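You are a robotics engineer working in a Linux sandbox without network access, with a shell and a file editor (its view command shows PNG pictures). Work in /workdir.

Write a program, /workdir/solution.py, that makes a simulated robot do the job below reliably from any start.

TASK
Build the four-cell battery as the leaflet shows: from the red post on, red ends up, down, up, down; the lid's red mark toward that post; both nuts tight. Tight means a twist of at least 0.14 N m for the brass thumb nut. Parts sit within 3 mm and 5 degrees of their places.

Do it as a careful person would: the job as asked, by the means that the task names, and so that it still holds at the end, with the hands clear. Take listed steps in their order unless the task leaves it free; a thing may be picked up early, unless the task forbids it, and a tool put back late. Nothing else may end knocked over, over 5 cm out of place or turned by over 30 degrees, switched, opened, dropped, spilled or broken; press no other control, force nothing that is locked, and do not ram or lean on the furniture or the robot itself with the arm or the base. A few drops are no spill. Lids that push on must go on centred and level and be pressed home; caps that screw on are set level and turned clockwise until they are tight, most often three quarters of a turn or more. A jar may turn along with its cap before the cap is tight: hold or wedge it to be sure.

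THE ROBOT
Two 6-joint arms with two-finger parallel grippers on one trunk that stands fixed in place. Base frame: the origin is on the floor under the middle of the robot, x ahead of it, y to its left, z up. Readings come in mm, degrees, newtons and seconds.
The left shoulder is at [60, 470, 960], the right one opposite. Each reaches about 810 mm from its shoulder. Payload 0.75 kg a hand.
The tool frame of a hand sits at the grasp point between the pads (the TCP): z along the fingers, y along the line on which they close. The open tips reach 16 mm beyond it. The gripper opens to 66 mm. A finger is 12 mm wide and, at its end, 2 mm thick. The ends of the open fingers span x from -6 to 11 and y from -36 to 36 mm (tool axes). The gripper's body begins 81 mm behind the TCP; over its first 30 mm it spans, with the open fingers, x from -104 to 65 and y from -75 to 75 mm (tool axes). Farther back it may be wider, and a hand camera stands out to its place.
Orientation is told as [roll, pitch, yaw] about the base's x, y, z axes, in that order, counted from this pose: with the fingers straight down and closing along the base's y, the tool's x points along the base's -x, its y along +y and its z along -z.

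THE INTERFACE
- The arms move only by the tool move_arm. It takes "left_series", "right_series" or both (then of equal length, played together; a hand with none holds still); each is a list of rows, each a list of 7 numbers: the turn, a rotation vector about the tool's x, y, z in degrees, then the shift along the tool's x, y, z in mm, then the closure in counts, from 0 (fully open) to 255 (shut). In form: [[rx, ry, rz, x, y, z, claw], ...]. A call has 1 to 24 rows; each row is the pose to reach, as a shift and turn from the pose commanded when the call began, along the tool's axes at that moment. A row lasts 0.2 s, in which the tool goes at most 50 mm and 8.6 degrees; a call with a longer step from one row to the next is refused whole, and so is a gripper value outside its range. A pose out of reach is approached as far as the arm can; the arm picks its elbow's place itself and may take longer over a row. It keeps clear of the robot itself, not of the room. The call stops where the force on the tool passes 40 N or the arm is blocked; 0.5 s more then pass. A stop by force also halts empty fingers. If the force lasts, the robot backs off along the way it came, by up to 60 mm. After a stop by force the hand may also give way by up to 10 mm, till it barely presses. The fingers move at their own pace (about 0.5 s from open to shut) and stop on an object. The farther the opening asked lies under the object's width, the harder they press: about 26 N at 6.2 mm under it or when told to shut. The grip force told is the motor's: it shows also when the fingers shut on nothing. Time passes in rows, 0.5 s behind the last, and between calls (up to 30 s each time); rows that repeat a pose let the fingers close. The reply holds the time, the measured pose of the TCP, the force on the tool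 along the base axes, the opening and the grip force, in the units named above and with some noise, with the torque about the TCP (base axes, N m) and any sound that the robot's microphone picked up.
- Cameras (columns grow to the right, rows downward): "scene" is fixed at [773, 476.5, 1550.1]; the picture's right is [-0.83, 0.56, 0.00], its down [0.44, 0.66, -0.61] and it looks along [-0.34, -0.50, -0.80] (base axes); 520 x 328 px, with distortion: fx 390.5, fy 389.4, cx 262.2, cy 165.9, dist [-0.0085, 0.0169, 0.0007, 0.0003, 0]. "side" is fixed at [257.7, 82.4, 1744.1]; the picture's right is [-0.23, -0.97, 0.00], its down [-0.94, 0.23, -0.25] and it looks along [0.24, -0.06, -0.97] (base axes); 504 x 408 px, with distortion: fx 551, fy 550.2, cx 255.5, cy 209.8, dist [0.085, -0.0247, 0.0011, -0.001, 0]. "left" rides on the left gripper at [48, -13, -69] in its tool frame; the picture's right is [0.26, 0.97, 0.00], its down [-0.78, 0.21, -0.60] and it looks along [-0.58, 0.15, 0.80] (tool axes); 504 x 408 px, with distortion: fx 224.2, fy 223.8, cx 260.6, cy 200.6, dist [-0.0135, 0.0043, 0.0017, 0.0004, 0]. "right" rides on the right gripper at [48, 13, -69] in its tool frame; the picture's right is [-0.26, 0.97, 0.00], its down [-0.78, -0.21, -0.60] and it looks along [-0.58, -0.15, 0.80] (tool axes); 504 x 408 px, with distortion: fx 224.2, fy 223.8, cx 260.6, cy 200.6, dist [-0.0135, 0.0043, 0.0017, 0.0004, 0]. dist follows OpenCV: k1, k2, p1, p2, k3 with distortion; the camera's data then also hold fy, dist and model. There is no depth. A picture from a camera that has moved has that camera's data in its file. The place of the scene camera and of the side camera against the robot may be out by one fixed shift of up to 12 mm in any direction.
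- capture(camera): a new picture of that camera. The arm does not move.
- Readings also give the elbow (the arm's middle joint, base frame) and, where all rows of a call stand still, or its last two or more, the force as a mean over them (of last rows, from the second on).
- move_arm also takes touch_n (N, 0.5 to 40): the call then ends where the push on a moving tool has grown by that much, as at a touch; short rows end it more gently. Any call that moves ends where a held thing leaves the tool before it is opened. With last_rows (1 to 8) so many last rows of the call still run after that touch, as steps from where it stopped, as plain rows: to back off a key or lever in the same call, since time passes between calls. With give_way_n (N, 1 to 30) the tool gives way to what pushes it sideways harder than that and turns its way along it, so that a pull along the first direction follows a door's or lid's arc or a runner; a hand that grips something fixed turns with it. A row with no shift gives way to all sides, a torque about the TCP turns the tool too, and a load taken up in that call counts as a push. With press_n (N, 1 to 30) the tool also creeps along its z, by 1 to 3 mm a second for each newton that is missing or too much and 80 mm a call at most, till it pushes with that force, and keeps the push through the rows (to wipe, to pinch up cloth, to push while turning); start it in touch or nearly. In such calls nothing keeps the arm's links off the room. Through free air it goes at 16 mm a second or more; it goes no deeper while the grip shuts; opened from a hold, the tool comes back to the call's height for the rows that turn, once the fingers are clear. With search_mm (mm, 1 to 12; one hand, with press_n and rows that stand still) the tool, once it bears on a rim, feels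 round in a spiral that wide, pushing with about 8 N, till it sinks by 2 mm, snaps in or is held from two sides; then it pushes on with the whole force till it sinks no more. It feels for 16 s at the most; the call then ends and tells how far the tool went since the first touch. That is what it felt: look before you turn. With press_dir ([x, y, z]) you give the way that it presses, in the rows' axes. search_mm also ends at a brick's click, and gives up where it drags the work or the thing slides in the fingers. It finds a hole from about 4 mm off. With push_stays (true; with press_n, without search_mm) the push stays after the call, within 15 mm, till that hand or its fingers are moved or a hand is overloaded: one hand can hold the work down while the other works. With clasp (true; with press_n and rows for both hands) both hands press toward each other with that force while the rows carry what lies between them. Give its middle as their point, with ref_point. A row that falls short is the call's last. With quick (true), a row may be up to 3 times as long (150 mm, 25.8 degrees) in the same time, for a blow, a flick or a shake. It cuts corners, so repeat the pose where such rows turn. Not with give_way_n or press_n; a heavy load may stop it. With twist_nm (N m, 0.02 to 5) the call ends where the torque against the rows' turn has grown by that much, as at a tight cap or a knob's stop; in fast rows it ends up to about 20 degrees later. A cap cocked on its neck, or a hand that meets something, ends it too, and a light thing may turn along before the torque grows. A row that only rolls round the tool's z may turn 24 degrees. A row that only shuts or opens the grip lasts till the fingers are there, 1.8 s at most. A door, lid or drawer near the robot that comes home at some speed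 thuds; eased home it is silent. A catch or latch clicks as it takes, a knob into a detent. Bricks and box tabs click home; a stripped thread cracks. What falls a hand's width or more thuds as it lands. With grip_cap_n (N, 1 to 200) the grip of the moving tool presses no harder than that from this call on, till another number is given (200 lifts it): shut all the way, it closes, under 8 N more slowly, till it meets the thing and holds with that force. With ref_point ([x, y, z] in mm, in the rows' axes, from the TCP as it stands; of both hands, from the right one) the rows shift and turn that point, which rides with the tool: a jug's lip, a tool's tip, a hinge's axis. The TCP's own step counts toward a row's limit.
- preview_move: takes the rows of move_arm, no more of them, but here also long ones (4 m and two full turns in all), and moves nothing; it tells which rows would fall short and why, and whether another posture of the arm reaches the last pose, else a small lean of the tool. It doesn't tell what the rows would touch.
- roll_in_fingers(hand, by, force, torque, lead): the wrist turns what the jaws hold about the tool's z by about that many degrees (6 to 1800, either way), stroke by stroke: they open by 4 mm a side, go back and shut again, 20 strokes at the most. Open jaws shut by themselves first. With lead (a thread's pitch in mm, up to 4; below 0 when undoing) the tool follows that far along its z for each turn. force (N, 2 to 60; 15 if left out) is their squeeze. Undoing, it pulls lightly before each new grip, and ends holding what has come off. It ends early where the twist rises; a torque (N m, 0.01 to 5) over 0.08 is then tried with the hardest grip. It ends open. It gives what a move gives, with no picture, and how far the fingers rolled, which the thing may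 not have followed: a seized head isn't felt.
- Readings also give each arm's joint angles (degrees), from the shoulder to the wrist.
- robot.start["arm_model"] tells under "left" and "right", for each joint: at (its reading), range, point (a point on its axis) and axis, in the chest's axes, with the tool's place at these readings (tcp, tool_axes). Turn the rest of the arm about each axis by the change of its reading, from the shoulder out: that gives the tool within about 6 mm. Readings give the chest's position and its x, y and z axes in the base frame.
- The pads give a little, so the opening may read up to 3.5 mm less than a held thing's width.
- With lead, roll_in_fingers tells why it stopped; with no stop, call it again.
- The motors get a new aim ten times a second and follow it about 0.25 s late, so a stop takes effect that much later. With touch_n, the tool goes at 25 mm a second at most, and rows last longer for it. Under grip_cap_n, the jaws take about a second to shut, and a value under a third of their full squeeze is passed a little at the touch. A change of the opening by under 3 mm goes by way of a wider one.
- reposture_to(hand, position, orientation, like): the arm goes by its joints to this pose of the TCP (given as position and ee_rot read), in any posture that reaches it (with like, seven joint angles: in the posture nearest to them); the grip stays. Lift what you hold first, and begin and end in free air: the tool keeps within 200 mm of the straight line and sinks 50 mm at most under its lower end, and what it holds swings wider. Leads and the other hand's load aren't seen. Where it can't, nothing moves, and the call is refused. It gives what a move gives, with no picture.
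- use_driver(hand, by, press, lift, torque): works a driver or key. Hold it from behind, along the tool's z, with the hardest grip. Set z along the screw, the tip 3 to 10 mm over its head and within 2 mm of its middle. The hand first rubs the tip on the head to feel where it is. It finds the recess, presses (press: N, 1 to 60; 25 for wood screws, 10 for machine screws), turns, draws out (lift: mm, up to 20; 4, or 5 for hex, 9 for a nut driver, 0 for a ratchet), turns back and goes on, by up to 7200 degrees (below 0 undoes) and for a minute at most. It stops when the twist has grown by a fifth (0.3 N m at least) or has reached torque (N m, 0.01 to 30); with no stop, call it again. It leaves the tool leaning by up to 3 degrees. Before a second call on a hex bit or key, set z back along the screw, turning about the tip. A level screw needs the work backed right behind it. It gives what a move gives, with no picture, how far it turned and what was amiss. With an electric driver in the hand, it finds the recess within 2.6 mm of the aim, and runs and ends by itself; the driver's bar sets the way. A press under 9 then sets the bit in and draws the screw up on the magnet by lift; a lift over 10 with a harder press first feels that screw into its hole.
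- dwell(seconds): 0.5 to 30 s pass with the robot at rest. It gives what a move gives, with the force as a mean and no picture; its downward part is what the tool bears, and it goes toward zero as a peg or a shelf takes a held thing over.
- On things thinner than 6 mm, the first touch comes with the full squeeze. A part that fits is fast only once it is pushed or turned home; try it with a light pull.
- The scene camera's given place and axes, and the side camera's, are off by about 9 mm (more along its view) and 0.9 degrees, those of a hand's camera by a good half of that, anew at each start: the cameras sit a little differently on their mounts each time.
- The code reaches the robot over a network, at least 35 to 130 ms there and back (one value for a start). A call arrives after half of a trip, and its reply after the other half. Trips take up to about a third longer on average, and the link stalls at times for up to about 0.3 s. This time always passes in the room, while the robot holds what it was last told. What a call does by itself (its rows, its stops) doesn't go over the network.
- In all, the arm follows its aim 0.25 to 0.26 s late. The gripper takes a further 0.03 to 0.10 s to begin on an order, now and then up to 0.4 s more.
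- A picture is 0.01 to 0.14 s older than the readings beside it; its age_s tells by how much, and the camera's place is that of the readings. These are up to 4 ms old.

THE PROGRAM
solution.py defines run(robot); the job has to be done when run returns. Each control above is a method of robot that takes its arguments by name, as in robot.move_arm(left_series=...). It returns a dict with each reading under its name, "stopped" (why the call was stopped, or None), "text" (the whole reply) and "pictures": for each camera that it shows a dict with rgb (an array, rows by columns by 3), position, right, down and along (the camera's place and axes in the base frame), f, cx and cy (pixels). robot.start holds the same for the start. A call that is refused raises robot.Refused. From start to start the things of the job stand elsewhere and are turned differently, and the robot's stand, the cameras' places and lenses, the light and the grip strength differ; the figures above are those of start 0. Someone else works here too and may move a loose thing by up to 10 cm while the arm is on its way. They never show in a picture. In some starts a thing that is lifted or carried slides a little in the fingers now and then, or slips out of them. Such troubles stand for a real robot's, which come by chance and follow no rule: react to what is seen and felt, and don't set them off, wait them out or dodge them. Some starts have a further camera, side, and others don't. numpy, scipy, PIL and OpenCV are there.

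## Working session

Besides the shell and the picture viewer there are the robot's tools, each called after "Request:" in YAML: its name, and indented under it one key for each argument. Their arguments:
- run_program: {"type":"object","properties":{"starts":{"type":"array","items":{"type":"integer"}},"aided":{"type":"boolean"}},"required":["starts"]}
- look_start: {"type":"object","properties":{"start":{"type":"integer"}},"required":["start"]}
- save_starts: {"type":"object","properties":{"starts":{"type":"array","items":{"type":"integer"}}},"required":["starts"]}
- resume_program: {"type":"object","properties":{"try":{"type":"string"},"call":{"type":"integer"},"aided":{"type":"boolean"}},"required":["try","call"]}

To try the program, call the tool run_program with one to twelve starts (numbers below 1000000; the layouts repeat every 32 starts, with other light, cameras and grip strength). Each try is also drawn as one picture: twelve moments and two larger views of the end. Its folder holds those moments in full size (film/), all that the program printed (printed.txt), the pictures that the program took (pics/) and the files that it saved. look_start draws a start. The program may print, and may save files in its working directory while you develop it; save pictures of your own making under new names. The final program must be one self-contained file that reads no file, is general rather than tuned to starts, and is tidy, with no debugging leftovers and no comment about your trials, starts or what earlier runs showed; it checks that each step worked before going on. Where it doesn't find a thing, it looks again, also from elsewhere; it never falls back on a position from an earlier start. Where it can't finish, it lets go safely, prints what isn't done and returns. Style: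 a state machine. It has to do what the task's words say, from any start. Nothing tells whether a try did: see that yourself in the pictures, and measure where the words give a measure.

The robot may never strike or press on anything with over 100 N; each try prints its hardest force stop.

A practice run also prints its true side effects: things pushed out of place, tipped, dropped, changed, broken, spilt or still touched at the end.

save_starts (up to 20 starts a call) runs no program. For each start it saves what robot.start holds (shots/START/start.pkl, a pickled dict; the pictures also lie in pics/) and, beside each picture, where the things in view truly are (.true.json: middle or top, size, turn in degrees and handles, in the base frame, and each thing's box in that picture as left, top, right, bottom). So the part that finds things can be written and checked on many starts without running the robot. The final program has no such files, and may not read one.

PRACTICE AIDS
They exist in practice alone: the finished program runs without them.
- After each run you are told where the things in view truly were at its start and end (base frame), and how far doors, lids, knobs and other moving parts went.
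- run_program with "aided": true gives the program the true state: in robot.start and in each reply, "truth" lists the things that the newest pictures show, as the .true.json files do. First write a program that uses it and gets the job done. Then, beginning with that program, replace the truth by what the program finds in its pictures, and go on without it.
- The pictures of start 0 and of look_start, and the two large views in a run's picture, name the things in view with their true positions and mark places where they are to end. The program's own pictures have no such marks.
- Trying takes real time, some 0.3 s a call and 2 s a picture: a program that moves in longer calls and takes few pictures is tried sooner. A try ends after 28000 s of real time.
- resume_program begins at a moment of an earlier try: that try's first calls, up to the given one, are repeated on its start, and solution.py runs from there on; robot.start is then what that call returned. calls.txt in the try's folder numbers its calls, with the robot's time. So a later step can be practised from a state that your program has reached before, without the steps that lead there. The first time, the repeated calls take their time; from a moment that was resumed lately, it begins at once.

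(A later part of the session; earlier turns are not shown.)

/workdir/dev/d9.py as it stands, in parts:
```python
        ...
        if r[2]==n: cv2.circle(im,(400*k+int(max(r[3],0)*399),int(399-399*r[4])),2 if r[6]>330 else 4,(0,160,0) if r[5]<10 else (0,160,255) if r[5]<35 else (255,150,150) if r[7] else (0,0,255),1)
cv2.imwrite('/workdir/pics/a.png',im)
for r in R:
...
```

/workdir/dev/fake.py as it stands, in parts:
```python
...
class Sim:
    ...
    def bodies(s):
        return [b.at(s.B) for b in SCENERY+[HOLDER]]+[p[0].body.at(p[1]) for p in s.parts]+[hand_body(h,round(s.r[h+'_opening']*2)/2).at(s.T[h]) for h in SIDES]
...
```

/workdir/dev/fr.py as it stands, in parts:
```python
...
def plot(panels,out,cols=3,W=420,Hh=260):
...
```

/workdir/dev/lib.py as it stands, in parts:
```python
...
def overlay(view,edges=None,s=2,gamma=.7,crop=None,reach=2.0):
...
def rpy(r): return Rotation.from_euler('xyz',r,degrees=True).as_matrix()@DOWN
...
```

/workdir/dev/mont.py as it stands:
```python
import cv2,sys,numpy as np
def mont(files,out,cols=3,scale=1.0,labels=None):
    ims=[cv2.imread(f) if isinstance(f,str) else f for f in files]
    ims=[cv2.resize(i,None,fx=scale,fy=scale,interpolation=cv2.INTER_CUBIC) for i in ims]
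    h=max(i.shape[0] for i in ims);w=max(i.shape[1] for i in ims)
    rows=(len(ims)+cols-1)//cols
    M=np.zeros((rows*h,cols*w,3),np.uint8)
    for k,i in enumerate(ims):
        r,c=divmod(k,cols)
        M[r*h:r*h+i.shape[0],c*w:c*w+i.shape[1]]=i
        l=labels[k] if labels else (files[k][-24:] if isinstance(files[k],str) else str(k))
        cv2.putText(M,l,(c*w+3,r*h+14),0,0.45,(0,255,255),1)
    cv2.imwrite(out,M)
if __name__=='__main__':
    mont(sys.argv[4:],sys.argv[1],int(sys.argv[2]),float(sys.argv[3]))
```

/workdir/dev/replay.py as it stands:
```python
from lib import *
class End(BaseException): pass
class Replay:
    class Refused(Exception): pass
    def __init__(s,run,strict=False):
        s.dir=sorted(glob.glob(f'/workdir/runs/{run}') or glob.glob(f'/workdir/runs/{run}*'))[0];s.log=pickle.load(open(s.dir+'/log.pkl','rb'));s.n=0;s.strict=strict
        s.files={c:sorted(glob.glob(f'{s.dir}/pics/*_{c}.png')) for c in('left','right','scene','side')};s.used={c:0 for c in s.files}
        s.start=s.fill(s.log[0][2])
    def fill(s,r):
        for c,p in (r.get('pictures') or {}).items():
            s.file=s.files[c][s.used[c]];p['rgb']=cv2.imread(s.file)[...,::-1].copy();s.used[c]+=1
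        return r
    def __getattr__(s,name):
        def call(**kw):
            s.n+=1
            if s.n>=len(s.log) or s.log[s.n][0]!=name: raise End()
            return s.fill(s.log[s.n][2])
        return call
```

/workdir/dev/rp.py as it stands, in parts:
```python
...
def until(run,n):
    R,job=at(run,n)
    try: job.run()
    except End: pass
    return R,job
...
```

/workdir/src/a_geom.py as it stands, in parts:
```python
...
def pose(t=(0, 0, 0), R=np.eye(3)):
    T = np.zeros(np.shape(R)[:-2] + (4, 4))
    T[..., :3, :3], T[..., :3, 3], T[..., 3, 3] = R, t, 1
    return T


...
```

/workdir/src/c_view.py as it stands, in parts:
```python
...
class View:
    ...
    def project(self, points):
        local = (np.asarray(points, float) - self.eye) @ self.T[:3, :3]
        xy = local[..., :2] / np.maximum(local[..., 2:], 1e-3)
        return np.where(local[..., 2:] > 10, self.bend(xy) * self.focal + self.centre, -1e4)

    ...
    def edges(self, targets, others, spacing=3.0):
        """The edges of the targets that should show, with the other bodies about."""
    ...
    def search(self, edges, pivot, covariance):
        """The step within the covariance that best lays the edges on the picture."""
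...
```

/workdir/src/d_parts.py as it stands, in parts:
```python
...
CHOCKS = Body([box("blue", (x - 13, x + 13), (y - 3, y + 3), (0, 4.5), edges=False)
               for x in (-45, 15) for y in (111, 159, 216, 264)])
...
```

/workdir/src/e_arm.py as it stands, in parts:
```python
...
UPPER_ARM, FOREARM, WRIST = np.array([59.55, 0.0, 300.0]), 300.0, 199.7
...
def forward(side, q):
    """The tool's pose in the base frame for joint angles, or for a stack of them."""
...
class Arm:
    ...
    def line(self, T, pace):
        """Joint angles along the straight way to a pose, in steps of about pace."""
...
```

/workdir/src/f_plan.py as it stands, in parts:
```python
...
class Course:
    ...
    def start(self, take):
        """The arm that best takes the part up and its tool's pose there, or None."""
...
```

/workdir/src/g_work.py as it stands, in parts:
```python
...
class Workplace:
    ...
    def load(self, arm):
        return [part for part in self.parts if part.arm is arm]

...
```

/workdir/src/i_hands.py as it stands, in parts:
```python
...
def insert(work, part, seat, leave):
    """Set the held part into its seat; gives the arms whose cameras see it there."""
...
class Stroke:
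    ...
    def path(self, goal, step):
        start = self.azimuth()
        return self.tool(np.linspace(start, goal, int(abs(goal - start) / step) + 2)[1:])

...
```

Request:
run_program:
  starts: [8]
  aided: true

```text
start 8: the program ran to its end; ended at 25 s after 422 calls; force stops 0; side effects: none; picture: runs/032_start8/film.png
truly, at the start (base frame, mm): teal cell middle [440.0, 150.0, 769.0], turned 0.0 degrees; teal cell middle [440.0, 45.0, 769.0], turned 0.0 degrees; teal cell middle [500.0, 150.0, 769.0], turned 0.0 degrees; teal cell middle [500.0, 45.0, 769.0], turned 0.0 degrees; white spacer middle [406.0, -240.0, 763.0], turned -109.0 degrees; grey contact lid middle [510.0, -275.0, 774.0], turned -90.0 degrees; brass thumb nut middle [388.0, 133.0, 757.0], turned -13.0 degrees; brass thumb nut middle [392.0, -347.0, 760.0], turned 36.0 degrees; cell holder middle [485.0, -90.0, 807.0], turned -90.0 degrees; cream pack board middle [475.0, -90.0, 758.0], turned -90.0 degrees; cell leaflet middle [655.0, -60.0, 883.0], turned -90.0 degrees; roll stick middle [495.0, 302.0, 816.0], turned to -0.0 degrees (shut -25.0, open 25.0); transmitter power button middle [495.0, 350.0, 792.0], slid to -0.0 (shut 0.0, open 2.0); throttle stick middle [483.0, 398.0, 813.0], turned to -25.0 degrees (shut -25.0, open 25.0); radio transmitter middle [518.0, 350.0, 771.0], turned -90.0 degrees
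truly, at the end (base frame, mm): teal cell middle [440.0, 150.0, 769.0], turned 0.0 degrees; teal cell middle [440.0, 45.0, 769.0], turned 0.0 degrees; teal cell middle [500.0, 150.0, 769.0], turned 0.0 degrees; teal cell middle [500.0, 45.0, 769.0], turned 0.0 degrees; white spacer middle [406.0, -240.0, 763.0], turned -109.0 degrees; grey contact lid middle [510.0, -275.0, 774.0], turned -90.0 degrees; brass thumb nut middle [388.0, 133.0, 757.0], turned -13.0 degrees; brass thumb nut middle [392.0, -347.0, 760.0], turned 36.0 degrees; roll stick middle [495.0, 302.0, 816.0], turned to -0.0 degrees (shut -25.0, open 25.0); throttle stick middle [483.0, 398.0, 813.0], turned to -25.0 degrees (shut -25.0, open 25.0); transmitter power button middle [495.0, 350.0, 792.0], slid to -0.0 (shut 0.0, open 2.0); radio transmitter middle [518.0, 350.0, 771.0], turned -90.0 degrees; arming switch middle [550.0, 418.0, 806.0], turned to -25.0 degrees (shut -25.0, open 25.0); cell holder middle [485.0, -90.0, 807.0], turned -90.0 degrees; cream pack board middle [475.0, -90.0, 758.0], turned -90.0 degrees; tare button middle [682.0, 375.0, 772.0], slid to -0.0 (shut 0.0, open 2.0)
truly, parts that move: roll stick turns from -25 (shut) to 25 (open) degrees: -0 at the start, -0 to -0 on the way, -0 at the end; transmitter power button slides from 0 (shut) to 2 (open) mm: -0 at the start, -0 to -0 on the way, -0 at the end; throttle stick turns from -25 (shut) to 25 (open) degrees: -25 at the start, -25 to -25 on the way, -25 at the end; arming switch turns from -25 (shut) to 25 (open) degrees: -25 at the start, -25 to -25 on the way, -25 at the end; tare button slides from 0 (shut) to 2 (open) mm: -0 at the start, -0 to -0 on the way, -0 at the end
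calls 2 cpu 1 troubles 0
```

```bash
cd /workdir/dev; cat > w2.py <<'E'
from lib import *
import re,collections
D=pickle.load(open('/workdir/runs/032_start8/D.pkl','rb'))
print(collections.Counter(re.sub(r'[\d.]+','#',t)[:150] for _,_,t,_ in D).most_common(5))
import matplotlib;matplotlib.use('Agg');import matplotlib.pyplot as plt
fig,ax=plt.subplots(1,3,figsize=(15,5.5));S=[]
for side,q,t,_ in D:
    m=re.search(r'row (\d+): the arm would meet the robot',t);o=re.search(r'row (\d+)',t)
    k=int(m.group(1))-1 if m else (int(o.group(1))-1 if o else len(q))
    for i in range(min(k,len(q))): S.append((side,q[i],0))
    if m and k>0: S.append((side,q[k],1))
pickle.dump(S,open('trunk.pkl','wb'))
w=np.array([(forward(s,q)@(0,0,-WRIST,1))[:3]*(1,1 if s=='left' else -1,1) for s,q,_ in S]);b=np.array([x[2] for x in S])>0
print(b.sum(),len(b))
for a,(i,j) in zip(ax,((0,1),(0,2),(1,2))):
    a.plot(w[~b,i],w[~b,j],'.',c='g',ms=2);a.plot(w[b,i],w[b,j],'o',c='r',ms=4);a.grid()
plt.tight_layout();plt.savefig('/workdir/pics/a.png',dpi=75)
E
python3 w2.py
```

```text
[('every row is in reach', 195), ("left hand would fall short: row #, #, #, # (row #: the arm would meet the robot's body; short by # mm and # degrees; no clear posture reaches the last", 24), ("left hand would fall short: row #, #, # (row #: the arm would meet the robot's body; short by # mm and # degrees; no clear posture reaches the last po", 21), ('left hand would fall short: row #, #, #, #, #, #, #, #, #, #, #, #, #, #, #, #, #, #, #, #, #, #, #, # (row #: joint # at its end (# is at the shoulde', 15), ("left hand would fall short: row #, #, #, #, # (row #: the arm would meet the robot's body; short by # mm and # degrees; no clear posture reaches the l", 14)]Traceback (most recent call last):
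  File "/workdir/dev/w2.py", line 5, in <module>
    import matplotlib;matplotlib.use('Agg');import matplotlib.pyplot as plt
    ^^^^^^^^^^^^^^^^^
ModuleNotFoundError: No module named 'matplotlib'
```

View /workdir/pics/a.png

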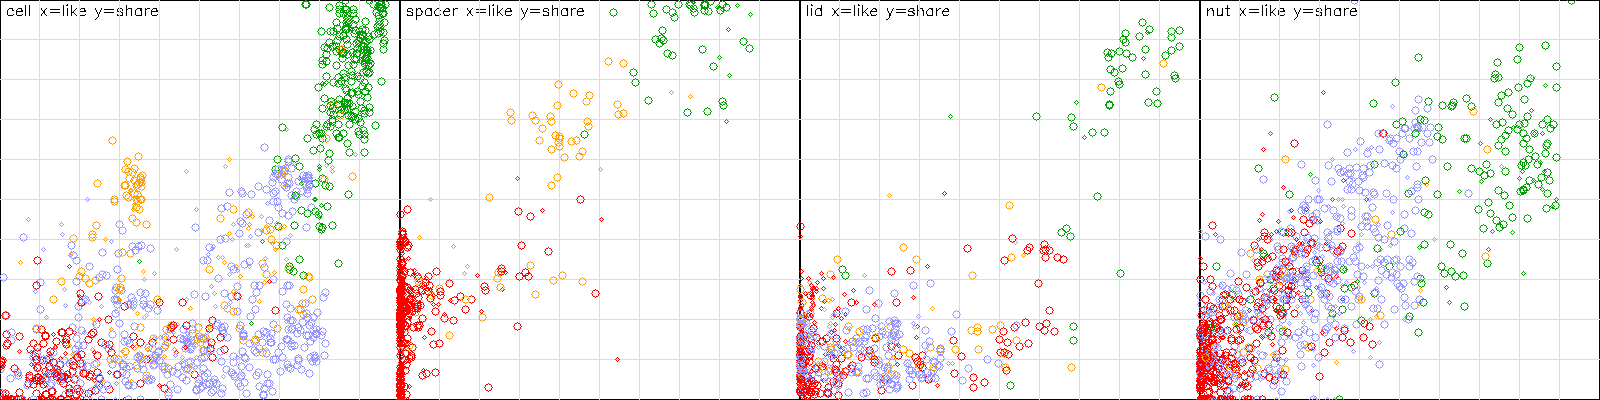

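```bash
cd /workdir/dev; python3 - <<'E'
s=open('w2.py').read()
s=s.replace("import matplotlib;matplotlib.use('Agg');import matplotlib.pyplot as plt\nfig,ax=plt.subplots(1,3,figsize=(15,5.5));S=[]","S=[]").replace("print(collections","#print(collections")
s=s[:s.index("for a,(i,j)")]+'''ims=[]
for i,j in ((1,0),(2,0)):
    im=np.full((400,620,3),255,np.uint8);o=(-200,0) if i==1 else (700,0);sc=.8 if i==1 else 1.1
    P=lambda p:(int((p[0]-o[0])*sc),int(399-(p[1]-o[1])*1.1))
    for v in range(-200,1400,50): cv2.line(im,P((v,0)),P((v,400)),(220,220,220));cv2.line(im,P((-300,v)),P((1400,v)),(220,220,220));v%100 or cv2.putText(im,str(v),P((v,3)),0,.35,(0,0,0))
    for p in w[~b]: cv2.circle(im,P(p[[i,j]]),1,(0,160,0),-1)
    for p in w[b]: cv2.circle(im,P(p[[i,j]]),3,(0,0,255),-1)
    ims.append(im)
mont(ims,'/workdir/pics/a.png',2,1,['wrist x over y','wrist x over z'])
'''
open('w2.py','w').write(s)
E
python3 w2.py
```

```text
143 6522
```

View /workdir/pics/a.png

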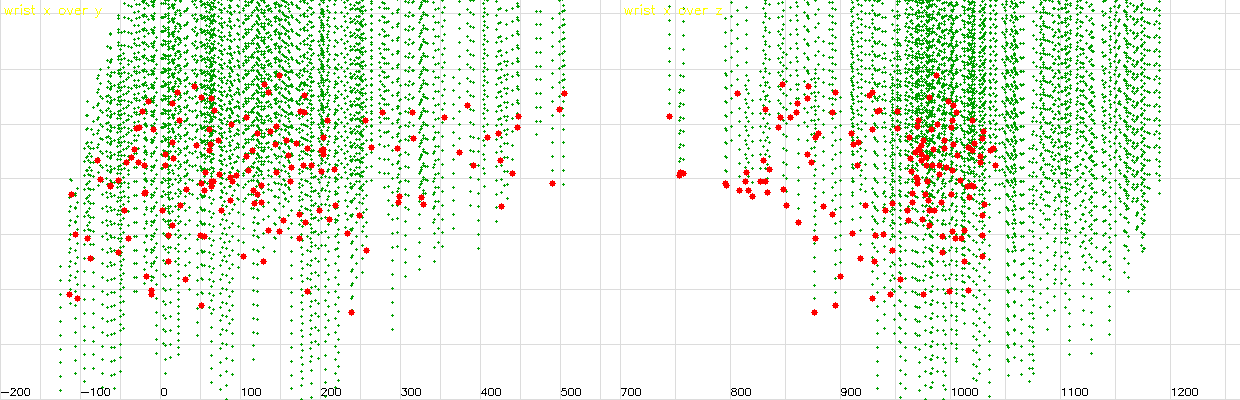

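```bash
cd /workdir/dev; cat > w3.py <<'E'
from lib import *
from scipy.optimize import minimize
S=pickle.load(open('trunk.pkl','rb'));b=np.array([x[2] for x in S])>0
T=np.array([forward(s,q) for s,q,_ in S])
near=np.flatnonzero(b|np.roll(b,-1)|np.roll(b,-2)|(np.random.default_rng(0).random(len(b))<.25));T=T[near];b=b[near]
def pts(p):
    C=lambda x,y,z:np.array(list(itertools.product(x,y,z)),float)
    return np.vstack([C((-30,35),(-75,75),(-111,-81)),C((-p[2],),(-p[3],p[3]),(-p[4],-p[5])),C((65,),(-26,26),(-92,-62)),C((-p[6],p[6]),(-p[7],p[7]),(-p[8],)),C((-1,8),(-35,35),(16,))])
def gap(p):
    P=np.einsum('nij,kj->nki',T[:,:3,:3],pts(p))+T[:,None,:3,3]
    A=P[:,:,None]*np.linspace(0,1,3)[:,None]+(T@(0,0,-150,1))[:,None,None,:3]*np.linspace(1,0,3)[:,None];P=A.reshape(len(T),-1,3)
    return np.maximum(P[...,0]-p[0],P[...,2]-p[1]).min(1)
def loss(p):
    g=gap(p);return np.where(b,np.maximum(g+1,0)*3,np.maximum(1-g,0)).sum()+.002*((p[2:]-p0[2:])**2).sum()
best=None
for x0,z0 in ((150,830),(180,850),(130,880)):
    p0=np.array([x0,z0,108,25,81,150,36,45,235.])
    r=minimize(loss,p0,method='Powell',options=dict(xtol=.3,maxfev=1500));g=gap(r.x);print(r.fun.round(),r.x.round(),'hit gaps',np.percentile(g[b],[0,10,50,90,100]).round(),'free',np.sort(g[~b])[[0,5,20,50]].round())
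E
OMP_NUM_THREADS=2 python3 w3.py; python3 -c "
from mont import mont
import cv2
im=cv2.imread('/workdir/runs/031_start20/film.png');print(im.shape)"; ls /workdir/runs/031_start20/film | head -20
```

```text
1655.0 [184. 830. 102.  35.  70. 112.  15. -32. 210.] hit gaps [-44. -20.  -6.   8.  19.] free [-32. -17. -11.  -5.]
1738.0 [181. 837. 104.  23.  77. 115.   8. -28. 215.] hit gaps [-41. -19.  -8.   9.  20.] free [-29. -20. -12.  -6.]
1866.0 [172. 856.  25.  57.  34. 141.   9. -19. 229.] hit gaps [-43. -21.  -7.   3.  50.] free [-30. -22. -16.  -9.]
(1000, 1280, 3)
00_0s.png
01_20s.png
02_63s.png
03_99s.png
04_157s.png
05_197s.png
06_265s.png
07_347s.png
08_456s.png
09_571s.png
10_708s.png
11_851s.png
```

```bash
cd /workdir; python3 -c "
import sys;sys.path.insert(0,'dev')
from mont import mont
import cv2
print(cv2.imread('runs/031_start20/film/11_851s.png').shape)
mont(['runs/031_start20/film/11_851s.png','runs/031_start8/film/11_153s.png'],'pics/a.png',2,1)"
```

```text
(400, 640, 3)
```

View /workdir/pics/a.png

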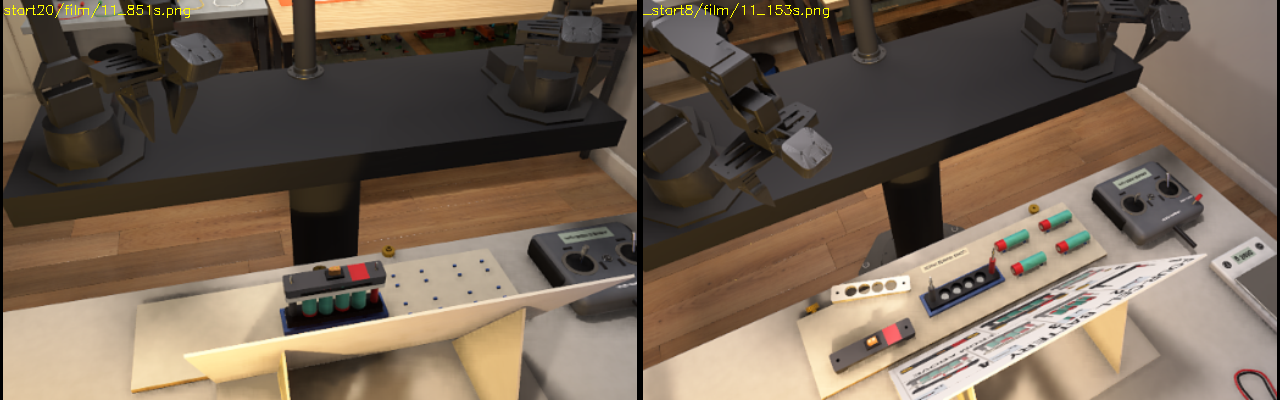

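```bash
cd /workdir/dev; cat > w3.py <<'E'
from lib import *
from scipy.optimize import minimize
S=pickle.load(open('trunk.pkl','rb'));b=np.array([x[2] for x in S])>0
T=np.array([forward(s,q) for s,q,_ in S])
near=np.flatnonzero(b|np.roll(b,-1)|np.roll(b,-2)|np.roll(b,-4)|(np.random.default_rng(0).random(len(b))<.1));T=T[near];b=b[near]
U=np.vstack([line(a,c)[0][::8] for a,c in [(np.array(p,float)*20,np.array(q,float)*20) for p,q in itertools.combinations(itertools.product((0,1),repeat=3),2) if np.abs(np.subtract(p,q)).sum()==1]]+[list(itertools.product((0,20),repeat=3))])/20
U=np.array([p for p in itertools.product((0,.25,.5,.75,1),repeat=3) if sum(x in(0,1) for x in p)>=2])
def B(x,y,z): return np.array([x[0],y[0],z[0]])+U*np.array([x[1]-x[0],y[1]-y[0],z[1]-z[0]])
def parts(p): return [B((-p[9],p[10]),(-75,75),(-p[11],-81)),B((-p[2],-30),(-p[3],p[3]),(-p[4],-p[5])),B((38,65),(-26,26),(-92,-62)),B((-p[6],p[6]),(-p[7],p[7]),(-p[8],-111)),B((-1,8),(-35,35),(-30,16))]
def gaps(p):
    out=[]
    for L in parts(p):
        x,z=T[:,0,:3]@L.T+T[:,0,3:],T[:,2,:3]@L.T+T[:,2,3:]
        out.append(np.maximum(x-p[0],z-p[1]).min(1))
    return np.array(out)
def loss(p):
    g=gaps(p).min(0);return np.where(b,np.maximum(g+1,0)*1.5,np.maximum(1-g,0)).sum()+.004*((p[2:]-p0[2:])**2).sum()
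for x0,z0 in ((165,833),(180,845)):
    p0=np.array([x0,z0,108,25,81,150,30,35,225.,30,35,111])
    r=minimize(loss,p0,method='Powell',options=dict(xtol=.3,maxfev=2500));G=gaps(r.x);g=G.min(0);print(r.fun.round(),r.x.round(),'hit gaps',np.percentile(g[b],[0,10,50,90,100]).round(),'free',np.sort(g[~b])[[0,5,20,50]].round(),np.bincount(G.argmin(0)[b]))
E
OMP_NUM_THREADS=2 python3 w3.py
```

```text
931.0 [180. 833.  92.  29.  69. 116.  10.  29. 213.  32.  16.  86.] hit gaps [-24. -15.  -5.   9.  20.] free [-20. -13.  -6.  -1.] [26 21 25 14 57]
684.0 [176. 828. 100.  30.  79. 126. -16.  33. 217.  12.  17.  39.] hit gaps [-23. -15.  -5.   6.  19.] free [-15. -10.  -6.  -0.] [57 14 16 15 41]
```

```bash
cd /workdir/dev; cat > w4.py <<'E'
from lib import *
from scipy.optimize import minimize
S=pickle.load(open('trunk.pkl','rb'));b=np.array([x[2] for x in S])>0
T=np.array([forward(s,q) for s,q,_ in S])
def balls(p): return np.array([(0,0,-200,p[2]),(0,p[7],p[8],p[3]),(0,-p[7],p[8],p[3]),(p[9],0,p[10],p[4]),(p[11],0,p[12],p[5]),(0,p[13],p[14],p[6]),(0,-p[13],p[14],p[6])])
def gaps(p):
    L=balls(p);x,z=T[:,0,:3]@L[:,:3].T+T[:,0,3:],T[:,2,:3]@L[:,:3].T+T[:,2,3:]
    dx,dz=x-p[0],z-p[1];return np.hypot(np.maximum(dx,0),np.maximum(dz,0))+np.minimum(np.maximum(dx,dz),0)-L[:,3]
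def loss(p):
    g=gaps(p).min(1);return np.where(b,np.maximum(g+1,0)*4,np.maximum(1-g,0)).sum()+.003*((p-p0)**2).sum()
p0=np.array([175,833,40,35,35,25,20,50,-96,-80,-105,50,-80,30,0.])
p=p0
for k in range(3):
    r=minimize(loss,p,method='Powell',options=dict(xtol=.3));p=r.x
G=gaps(p);g=G.min(1);print(r.fun.round(),p.round(),'hit gaps',np.percentile(g[b],[0,10,50,90,98,100]).round(),'free',np.sort(g[~b])[[0,5,20,50]].round(),np.bincount(G.argmin(1)[b]))
for run,ns in (('8',(25,29)),('20',(316,323)),('22',(191,)),('28',(275,)),('30',(296,297))):
    L=pickle.load(open(f'/workdir/runs/031_start{run}/log.pkl','rb'))
    for n in ns:
        h='left' if 'left_series' in L[n][1] else 'right';T=pose(L[n][2][h+'_position'],rpy(L[n][2][h+'_ee_rot']))[None];print(run,n,gaps(p).round())
print({tuple(np.round(pickle.load(open(f,'rb'))['chest position'])) for f in glob.glob('/workdir/shots/*/start.pkl')})
E
OMP_NUM_THREADS=2 python3 w4.py
```

```text
489.0 [ 172.  834.   35.   41.   29.   24.   21.   32.  -69.  -85. -112.   42.  -96.   30.   -9.] hit gaps [-23. -15.  -8.  -1.   7.  16.] free [-11.  -7.  -4.   0.] [16 32 31 11  9 23 21]
8 25 [[ 78.  62.  85.   2. 116. 124. 145.]]
8 29 [[109.  49.  76.   0. 116. 100. 121.]]
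20 316 [[ 12.  74.  85.  21.  97. 150. 160.]]
20 323 [[  2.  95. 106.  41. 112. 171. 180.]]
22 191 [[ 80.  74.  81.  -4. 124. 132. 142.]]
28 275 [[ 99.  88.  64.  -1. 124. 141. 120.]]
30 296 [[ 68.  14.  61.  -0.  60.  85. 116.]]
30 297 [[ 63.  13.  67.   9.  64.  82. 119.]]
{(np.float64(0.0), np.float64(-0.0), np.float64(960.0))}
```

```bash
cd /workdir/dev; grep -a -n 'cell 4\|cell 2' -A2 ../runs/031_start21/out.txt | head -8 | cut -c1-200; cat > k3.py <<'E'
"""k3.py RUN:n[:x,y,z,size] ...: the picture of call n, cropped about a bench point, with model edges"""
from rp import *
ims=[];labels=[];k0=Workplace.look;last={}
def look(self,arm,afresh=False):
    v=k0(self,arm,afresh);last['v']=v;last['n']=self.robot.n;return v
Workplace.look=look
for a in sys.argv[1:]:
    p=a.split(':');R,job=until(p[0],int(p[1]));v=last['v'];W=job.work
    c=list(map(float,p[2].split(','))) if len(p)>2 else None
    s=float(os.environ.get('W',600))/(c[3] if c else 504)
    tg=[b for b in W.bodies(*W.arms) if any(x.edges for x in b.solids)]
    if os.environ.get('CH'):
        for x in CHOCKS.solids: x.edges=True
        tg=[CHOCKS]
    e=None if os.environ.get('RAW') else v.edges(tg,[b for b in W.bodies() if b not in tg and not any(b.solids is t.solids for t in tg)])
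    ims.append(overlay(v,e,s=s,crop=(v.project(np.array(c[:3])),c[3],c[3]*.75) if c else None));labels.append(f'{p[0][4:]} {last["n"]}')
mont(ims,'/workdir/pics/a.png',min(int(os.environ.get('C',2)),len(ims)),1,labels)
E
CH=1 python3 k3.py 031_start21:103:-15,135,0,260 031_start21:130:-15,150,0,260
```

```text
13:#inspect c94 t285 cell 2 L97:0.77 -> c[-44 134 10]t90y-90m1.63 
14-#take c97 t297  pick left 30@90 q85 L100:1.00 f0.85/2.4mm1d L102:0.00 f0.87/3.1mm0d 
15-!!c107 take: the left arm is held up
--
18:#inspect c112 t346 cell 2 L115:0.86 -> c[-44 134 10]t90y-89m1.80 
19-#take c115 t355  pick left 30@91 q86 L119:0.00 f0.86/4.1mm1d L125:0.00 f0.87/0.4mm0d 
20-!!c130 take: the left arm is held up
--
```

View /workdir/pics/a.png

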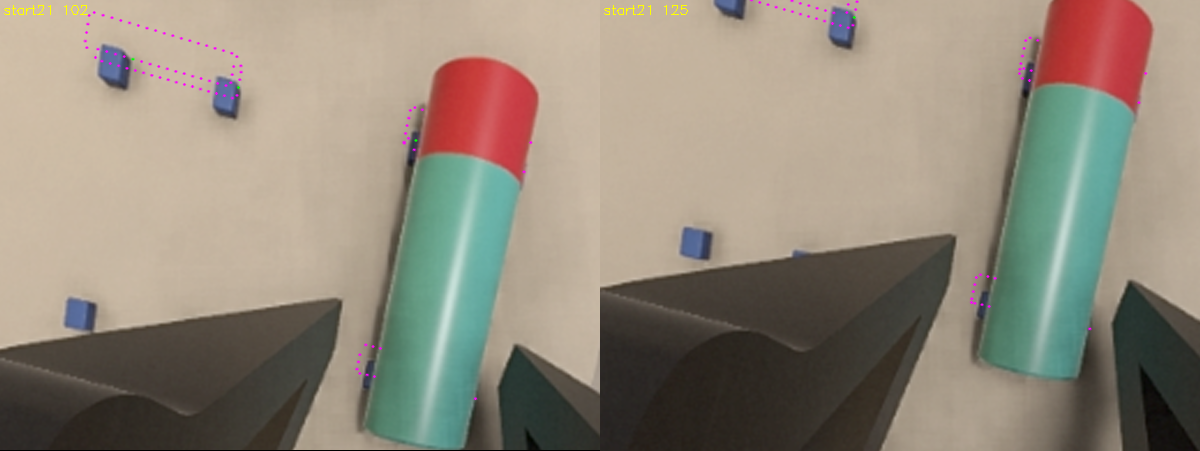

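```bash
cd /workdir && ls && wc -l src/*.py dev/*.py && cat src/a_geom.py src/b_solids.py
```

```text
dev
pics
runs
shots
solution.py
src
start0
    93 src/a_geom.py
   160 src/b_solids.py
   232 src/c_view.py
   107 src/d_parts.py
   250 src/e_arm.py
   273 src/f_plan.py
   137 src/f_spot.py
   245 src/g_work.py
   224 src/i_hands.py
   295 src/j_job.py
     2 dev/_cp.py
     2 dev/_cp2.py
     2 dev/_cp3.py
    12 dev/b1.py
    31 dev/base0.py
     5 dev/build.py
    19 dev/cam.py
     4 dev/cp.py
    24 dev/d1.py
    32 dev/d2.py
    22 dev/d3.py
    10 dev/d4.py
    10 dev/d5.py
    27 dev/d6.py
     8 dev/d7.py
    12 dev/d8.py
    11 dev/d9.py
     7 dev/dump.py
     6 dev/ed.py
    48 dev/fake.py
    32 dev/fr.py
     9 dev/fr2.py
     9 dev/j1.py
    10 dev/j2.py
    15 dev/j3.py
    11 dev/k1.py
     5 dev/k2.py
    17 dev/k3.py
    70 dev/kin.py
    23 dev/layouts.py
    28 dev/lib.py
    11 dev/list.py
    14 dev/list2.py
    15 dev/mkcp.py
    15 dev/mont.py
    20 dev/n0.py
    12 dev/n1.py
    21 dev/n2.py
    31 dev/n3.py
    21 dev/n4.py
    10 dev/n5.py
    18 dev/p1.py
    28 dev/p2.py
    13 dev/p3.py
    34 dev/recorder.py
    18 dev/replay.py
    36 dev/rp.py
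    22 dev/s1.py
    17 dev/see.py
     9 dev/t1.py
    19 dev/t10.py
    14 dev/t11.py
    14 dev/t12.py
    10 dev/t13.py
    12 dev/t14.py
    14 dev/t15.py
    25 dev/t16.py
     7 dev/t17.py
     6 dev/t18.py
    12 dev/t19.py
    20 dev/t2.py
    10 dev/t20.py
    13 dev/t21.py
    16 dev/t22.py
    14 dev/t23.py
     6 dev/t24.py
     8 dev/t25.py
    17 dev/t3.py
    12 dev/t4.py
    56 dev/t5.py
    68 dev/t6.py
    16 dev/t7.py
    17 dev/t8.py
    32 dev/t9.py
    11 dev/views.py
    19 dev/w1.py
    22 dev/w2.py
    20 dev/w3.py
    20 dev/w4.py
    61 dev/x0.py
    22 dev/x1.py
    30 dev/x2.py
    23 dev/x2b.py
    37 dev/x3.py
    61 dev/y0.py
     6 dev/y1.py
    17 dev/y2.py
    20 dev/y3.py
    89 dev/z0.py
  3800 total
import copy
import functools
import itertools

import cv2
import numpy as np
from scipy.spatial.transform import Rotation

# ----------------------------------------------------------------------------
# Poses are 4 x 4 matrices; lengths are in mm and angles in degrees.
# ----------------------------------------------------------------------------
X, Y, Z = np.eye(3)
DOWN = np.diag([-1.0, 1.0, -1.0])
norm = np.linalg.norm
inv = np.linalg.inv


def unit(v):
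    v = np.asarray(v, float)
    return v / np.maximum(norm(v, axis=-1, keepdims=True), 1e-12)


def rot(vector):
    return cv2.Rodrigues(np.radians(np.asarray(vector, float)))[0]


def about(axis, degrees):
    """Turns about the x, y or z axis (0, 1 or 2), one for each angle."""
    a = np.radians(degrees)
    i, j = (axis + 1) % 3, (axis + 2) % 3
    R = np.zeros(np.shape(a) + (3, 3))
    R[..., axis, axis], R[..., i, i], R[..., j, j] = 1, np.cos(a), np.cos(a)
    R[..., j, i], R[..., i, j] = np.sin(a), -np.sin(a)
    return R


def rotvec(R):
    return np.degrees(Rotation.from_matrix(R).as_rotvec())


def pose(t=(0, 0, 0), R=np.eye(3)):
    T = np.zeros(np.shape(R)[:-2] + (4, 4))
    T[..., :3, :3], T[..., :3, 3], T[..., 3, 3] = R, t, 1
    return T


def apply(T, points):
    return np.asarray(points, float) @ T[:3, :3].T + T[:3, 3]


def motion(step, pivot):
    """The rigid motion that turns by step[3:] about the pivot and shifts by step[:3]."""
    R = rot(step[3:])
    return pose(pivot - R @ pivot + step[:3], R)


def turn(vector, pivot):
    return motion(np.r_[0.0, 0.0, 0.0, vector], np.asarray(pivot, float))


def difference(A, B):
    """The shift and turn, along the base axes, that lead from pose A to pose B."""
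    return np.r_[B[:3, 3] - A[:3, 3], rotvec(B[:3, :3] @ A[:3, :3].T)]


def blend(A, B, share):
    return motion(difference(A, B) * share, A[:3, 3]) @ A


def angle(a, b):
    return float(np.degrees(np.arccos(np.clip(unit(a) @ unit(b), -1, 1))))


def swing(a, b):
    """The shortest turn that takes direction a to direction b."""
    axis = np.cross(a, b)
    if norm(axis) < 1e-9:
        axis = np.cross(a, [0.3, 0.8, 0.5])
    return rot(unit(axis) * angle(a, b))


def heading(v):
    return float(np.degrees(np.arctan2(v[1], v[0])))


def wrap(degrees):
    return (degrees + 180.0) % 360.0 - 180.0


def spread(*sigmas):
    return np.diag(np.square(np.array(sigmas, float)))


# ----------------------------------------------------------------------------
# Solids: they are traced to predict a picture, and measured to keep clear of.
# ----------------------------------------------------------------------------
PAINT = dict(cream=(205, 195, 165), table=(186, 182, 174), blue=(42, 66, 140), black=(30, 30, 33),
             red=(190, 36, 42), teal=(70, 178, 158), white=(244, 242, 238), grey=(72, 72, 78),
             brass=(178, 134, 46), steel=(125, 120, 112), orange=(210, 130, 52), finger=(36, 34, 32),
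             paper=(200, 200, 205), floor=(115, 85, 65), gleam=(255, 245, 175))


def ring(x, y, z, radius):
    a = np.linspace(0, 2 * np.pi, int(np.clip(radius * 4, 12, 40)), endpoint=False)
    radial = np.c_[np.cos(a), np.sin(a), 0 * a]
    return [x, y, z] + radius * radial, np.cross(Z, radial)


def line(a, b):
    length = norm(b - a)
    count = int(np.clip(length / 1.5, 2, 110))
    share = (np.arange(count)[:, None] + 0.5) / count
    return a + share * (b - a), np.tile((b - a) / length, (count, 1))


def cross_circle(origin, rays, x, y, radius):
    """Where rays enter and leave an endless upright cylinder."""
    offset = origin[:2] - (x, y)
    a = np.maximum((rays[:, :2] ** 2).sum(1), 1e-12)
    b = rays[:, :2] @ offset
    square = b * b - a * (offset @ offset - radius ** 2)
    root = np.sqrt(np.maximum(square, 0))
    return np.where(square > 0, (-b - root) / a, np.inf), np.where(square > 0, (-b + root) / a, -np.inf)


class Solid:
    """A convex solid between two quadrangles, or an upright cylinder, with upright bores."""

    def __init__(self, paint, lower, upper, radius=None, bores=(), edges=True):
        lower, upper = np.array(lower, float), np.array(upper, float)
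        self.colour = np.array(PAINT[paint], float)
        self.radius, self.bores, self.edges = radius, bores, edges
        self.corners = np.vstack([lower, upper])
        self.middle = self.corners.mean(0)
        self.reach = norm(self.corners - self.middle, axis=1).max()
        self.bottom, self.top = lower[:, 2].min(), upper[:, 2].max()
        faces = [lower, upper]
        if radius:
            curves = [ring(*self.middle[:2], z, radius) for z in (self.bottom, self.top)]
        else:
            faces += [np.array([lower[i - 1], lower[i], upper[i], upper[i - 1]]) for i in range(4)]
            curves = [line(a[i - 1], a[i]) for a in (lower, upper) for i in range(4)]
            curves += [line(lower[i], upper[i]) for i in range(4)]
        curves += [ring(x, y, self.top, r) for x, y, r, _ in bores]
        self.curves = [np.vstack(part) for part in zip(*curves)]
        normals = unit([np.cross(f[2] - f[0], f[3] - f[1]) for f in faces])
        centres = np.array([f.mean(0) for f in faces])
        self.normals = normals * np.sign(((centres - self.middle) * normals).sum(1))[:, None]
        self.offsets = (self.normals * centres).sum(1)

    def outline(self, eye):
        """Points and tangents of the edges, with a cylinder's flanks as seen from the eye."""
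        curves = [self.curves]
        offset = eye[:2] - self.middle[:2]
        if self.radius and norm(offset) > self.radius:
            for side in (-1, 1):
                a = np.arctan2(offset[1], offset[0]) + side * np.arccos(self.radius / norm(offset))
                x, y = self.middle[:2] + self.radius * np.array([np.cos(a), np.sin(a)])
                curves.append(line(np.array([x, y, self.bottom]), np.array([x, y, self.top])))
        return [np.vstack(part) for part in zip(*curves)]

    def trace(self, origin, rays):
        """Distance along each ray, the normal that it meets, and the light there if it ends in a bore."""
        slope = rays @ self.normals.T
        slope[np.abs(slope) < 1e-12] = 1e-12
        cross = (self.offsets - self.normals @ origin) / slope
        entries = np.where(slope < 0, cross, -np.inf)
        near, far = entries.max(1), np.where(slope > 0, cross, np.inf).min(1)
        normal = self.normals[entries.argmax(1)]
        if self.radius:
            enter, leave = cross_circle(origin, rays, *self.middle[:2], self.radius)
            flank = (enter > near) & np.isfinite(enter)
            normal[flank] = unit((origin + rays[flank] * enter[flank, None] - self.middle) * (1, 1, 0))
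            near, far = np.maximum(near, enter), np.minimum(far, leave)
        gloom = np.zeros(len(rays))
        for x, y, radius, floor in self.bores:
            enter, leave = cross_circle(origin, rays, x, y, radius)
            inside = (enter <= near) & (near < leave) & (origin[2] + near * rays[:, 2] > floor)
            ground = np.where(rays[:, 2] < 0, (floor - origin[2]) / np.minimum(rays[:, 2], -1e-12), np.inf)
            near = np.where(inside, np.minimum(leave, ground), near)
            gloom[inside] = 0.45 if radius > 5 else 0.2
        return np.where((near < far) & (near > 0), near, np.inf), normal, gloom

    def hull(self):
        """Fourteen planes that bound the solid, and points along its edges."""
        planes, points = np.c_[self.normals, -self.offsets], [self.curves[0][::2 if self.reach < 40 else 7]]
        if self.radius:
            rim = ring(0, 0, 0, 1.0)[0]
            planes = np.r_[planes, np.c_[rim, -rim @ self.middle - self.radius]]
            for foot in (self.middle + self.radius * rim) * (1, 1, 0):
                points.append(line(foot + self.bottom * Z, foot + self.top * Z)[0][::3])
        else:
            points.append(self.corners)
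        return np.resize(planes, (14, 4)), np.vstack(points)


def quad(x0, x1, y0, y1, z):
    return [(x0, y0, z), (x1, y0, z), (x1, y1, z), (x0, y1, z)]


def box(paint, x, y, z, **options):
    return Solid(paint, quad(*x, *y, z[0]), quad(*x, *y, z[1]), **options)


def rod(paint, radius, z, x=0.0, y=0.0, **options):
    return box(paint, (x - radius, x + radius), (y - radius, y + radius), z, radius=radius, **options)


def mirrored(*makers):
    return [make(sign) for make in makers for sign in (1, -1)]


class Body:
    """Solids that move together."""

    def __init__(self, solids):
        self.solids, self.T = solids, np.eye(4)
        planes, points = zip(*(solid.hull() for solid in solids))
        self.planes, points = np.array(planes), np.vstack(points)
        self.points = points[np.unique(np.floor(points / 2.5) @ (1, 1e3, 1e6), return_index=True)[1]]
        self.points = np.vstack([self.points] + [solid.corners for solid in solids if not solid.radius])

    @property
    def place(self):
        return self.T[:3, 3]

    @property
    def axis(self):
        return self.T[:3, 2]

    def at(self, T):
        body = copy.copy(self)
        body.T = T
        return body


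class Cluster:
    """Bodies taken together, to measure how close they come to another cluster."""

    def __init__(self, bodies):
        self.planes = np.vstack([body.planes @ inv(body.T) for body in bodies])
        self.points = np.vstack([apply(body.T, body.points) for body in bodies])
        self.balls = np.array([np.r_[apply(b.T, s.middle), s.reach] for b in bodies for s in b.solids])

    def clearance(self, T, other, limit):
        """The gap, up to the limit, between this cluster moved by T and the other."""
        least = limit
        for a, b, move in ((self, other, T), (other, self, inv(T))):
            planes = b.planes @ move
            rough = (planes[..., :3] @ a.balls[:, :3].T + planes[..., 3:]).max(1) - a.balls[:, 3]
            for faces in planes[rough.min(1) < least]:
                least = min(least, (faces[:, :3] @ a.points.T + faces[:, 3:]).max(0).min())
        return least
```

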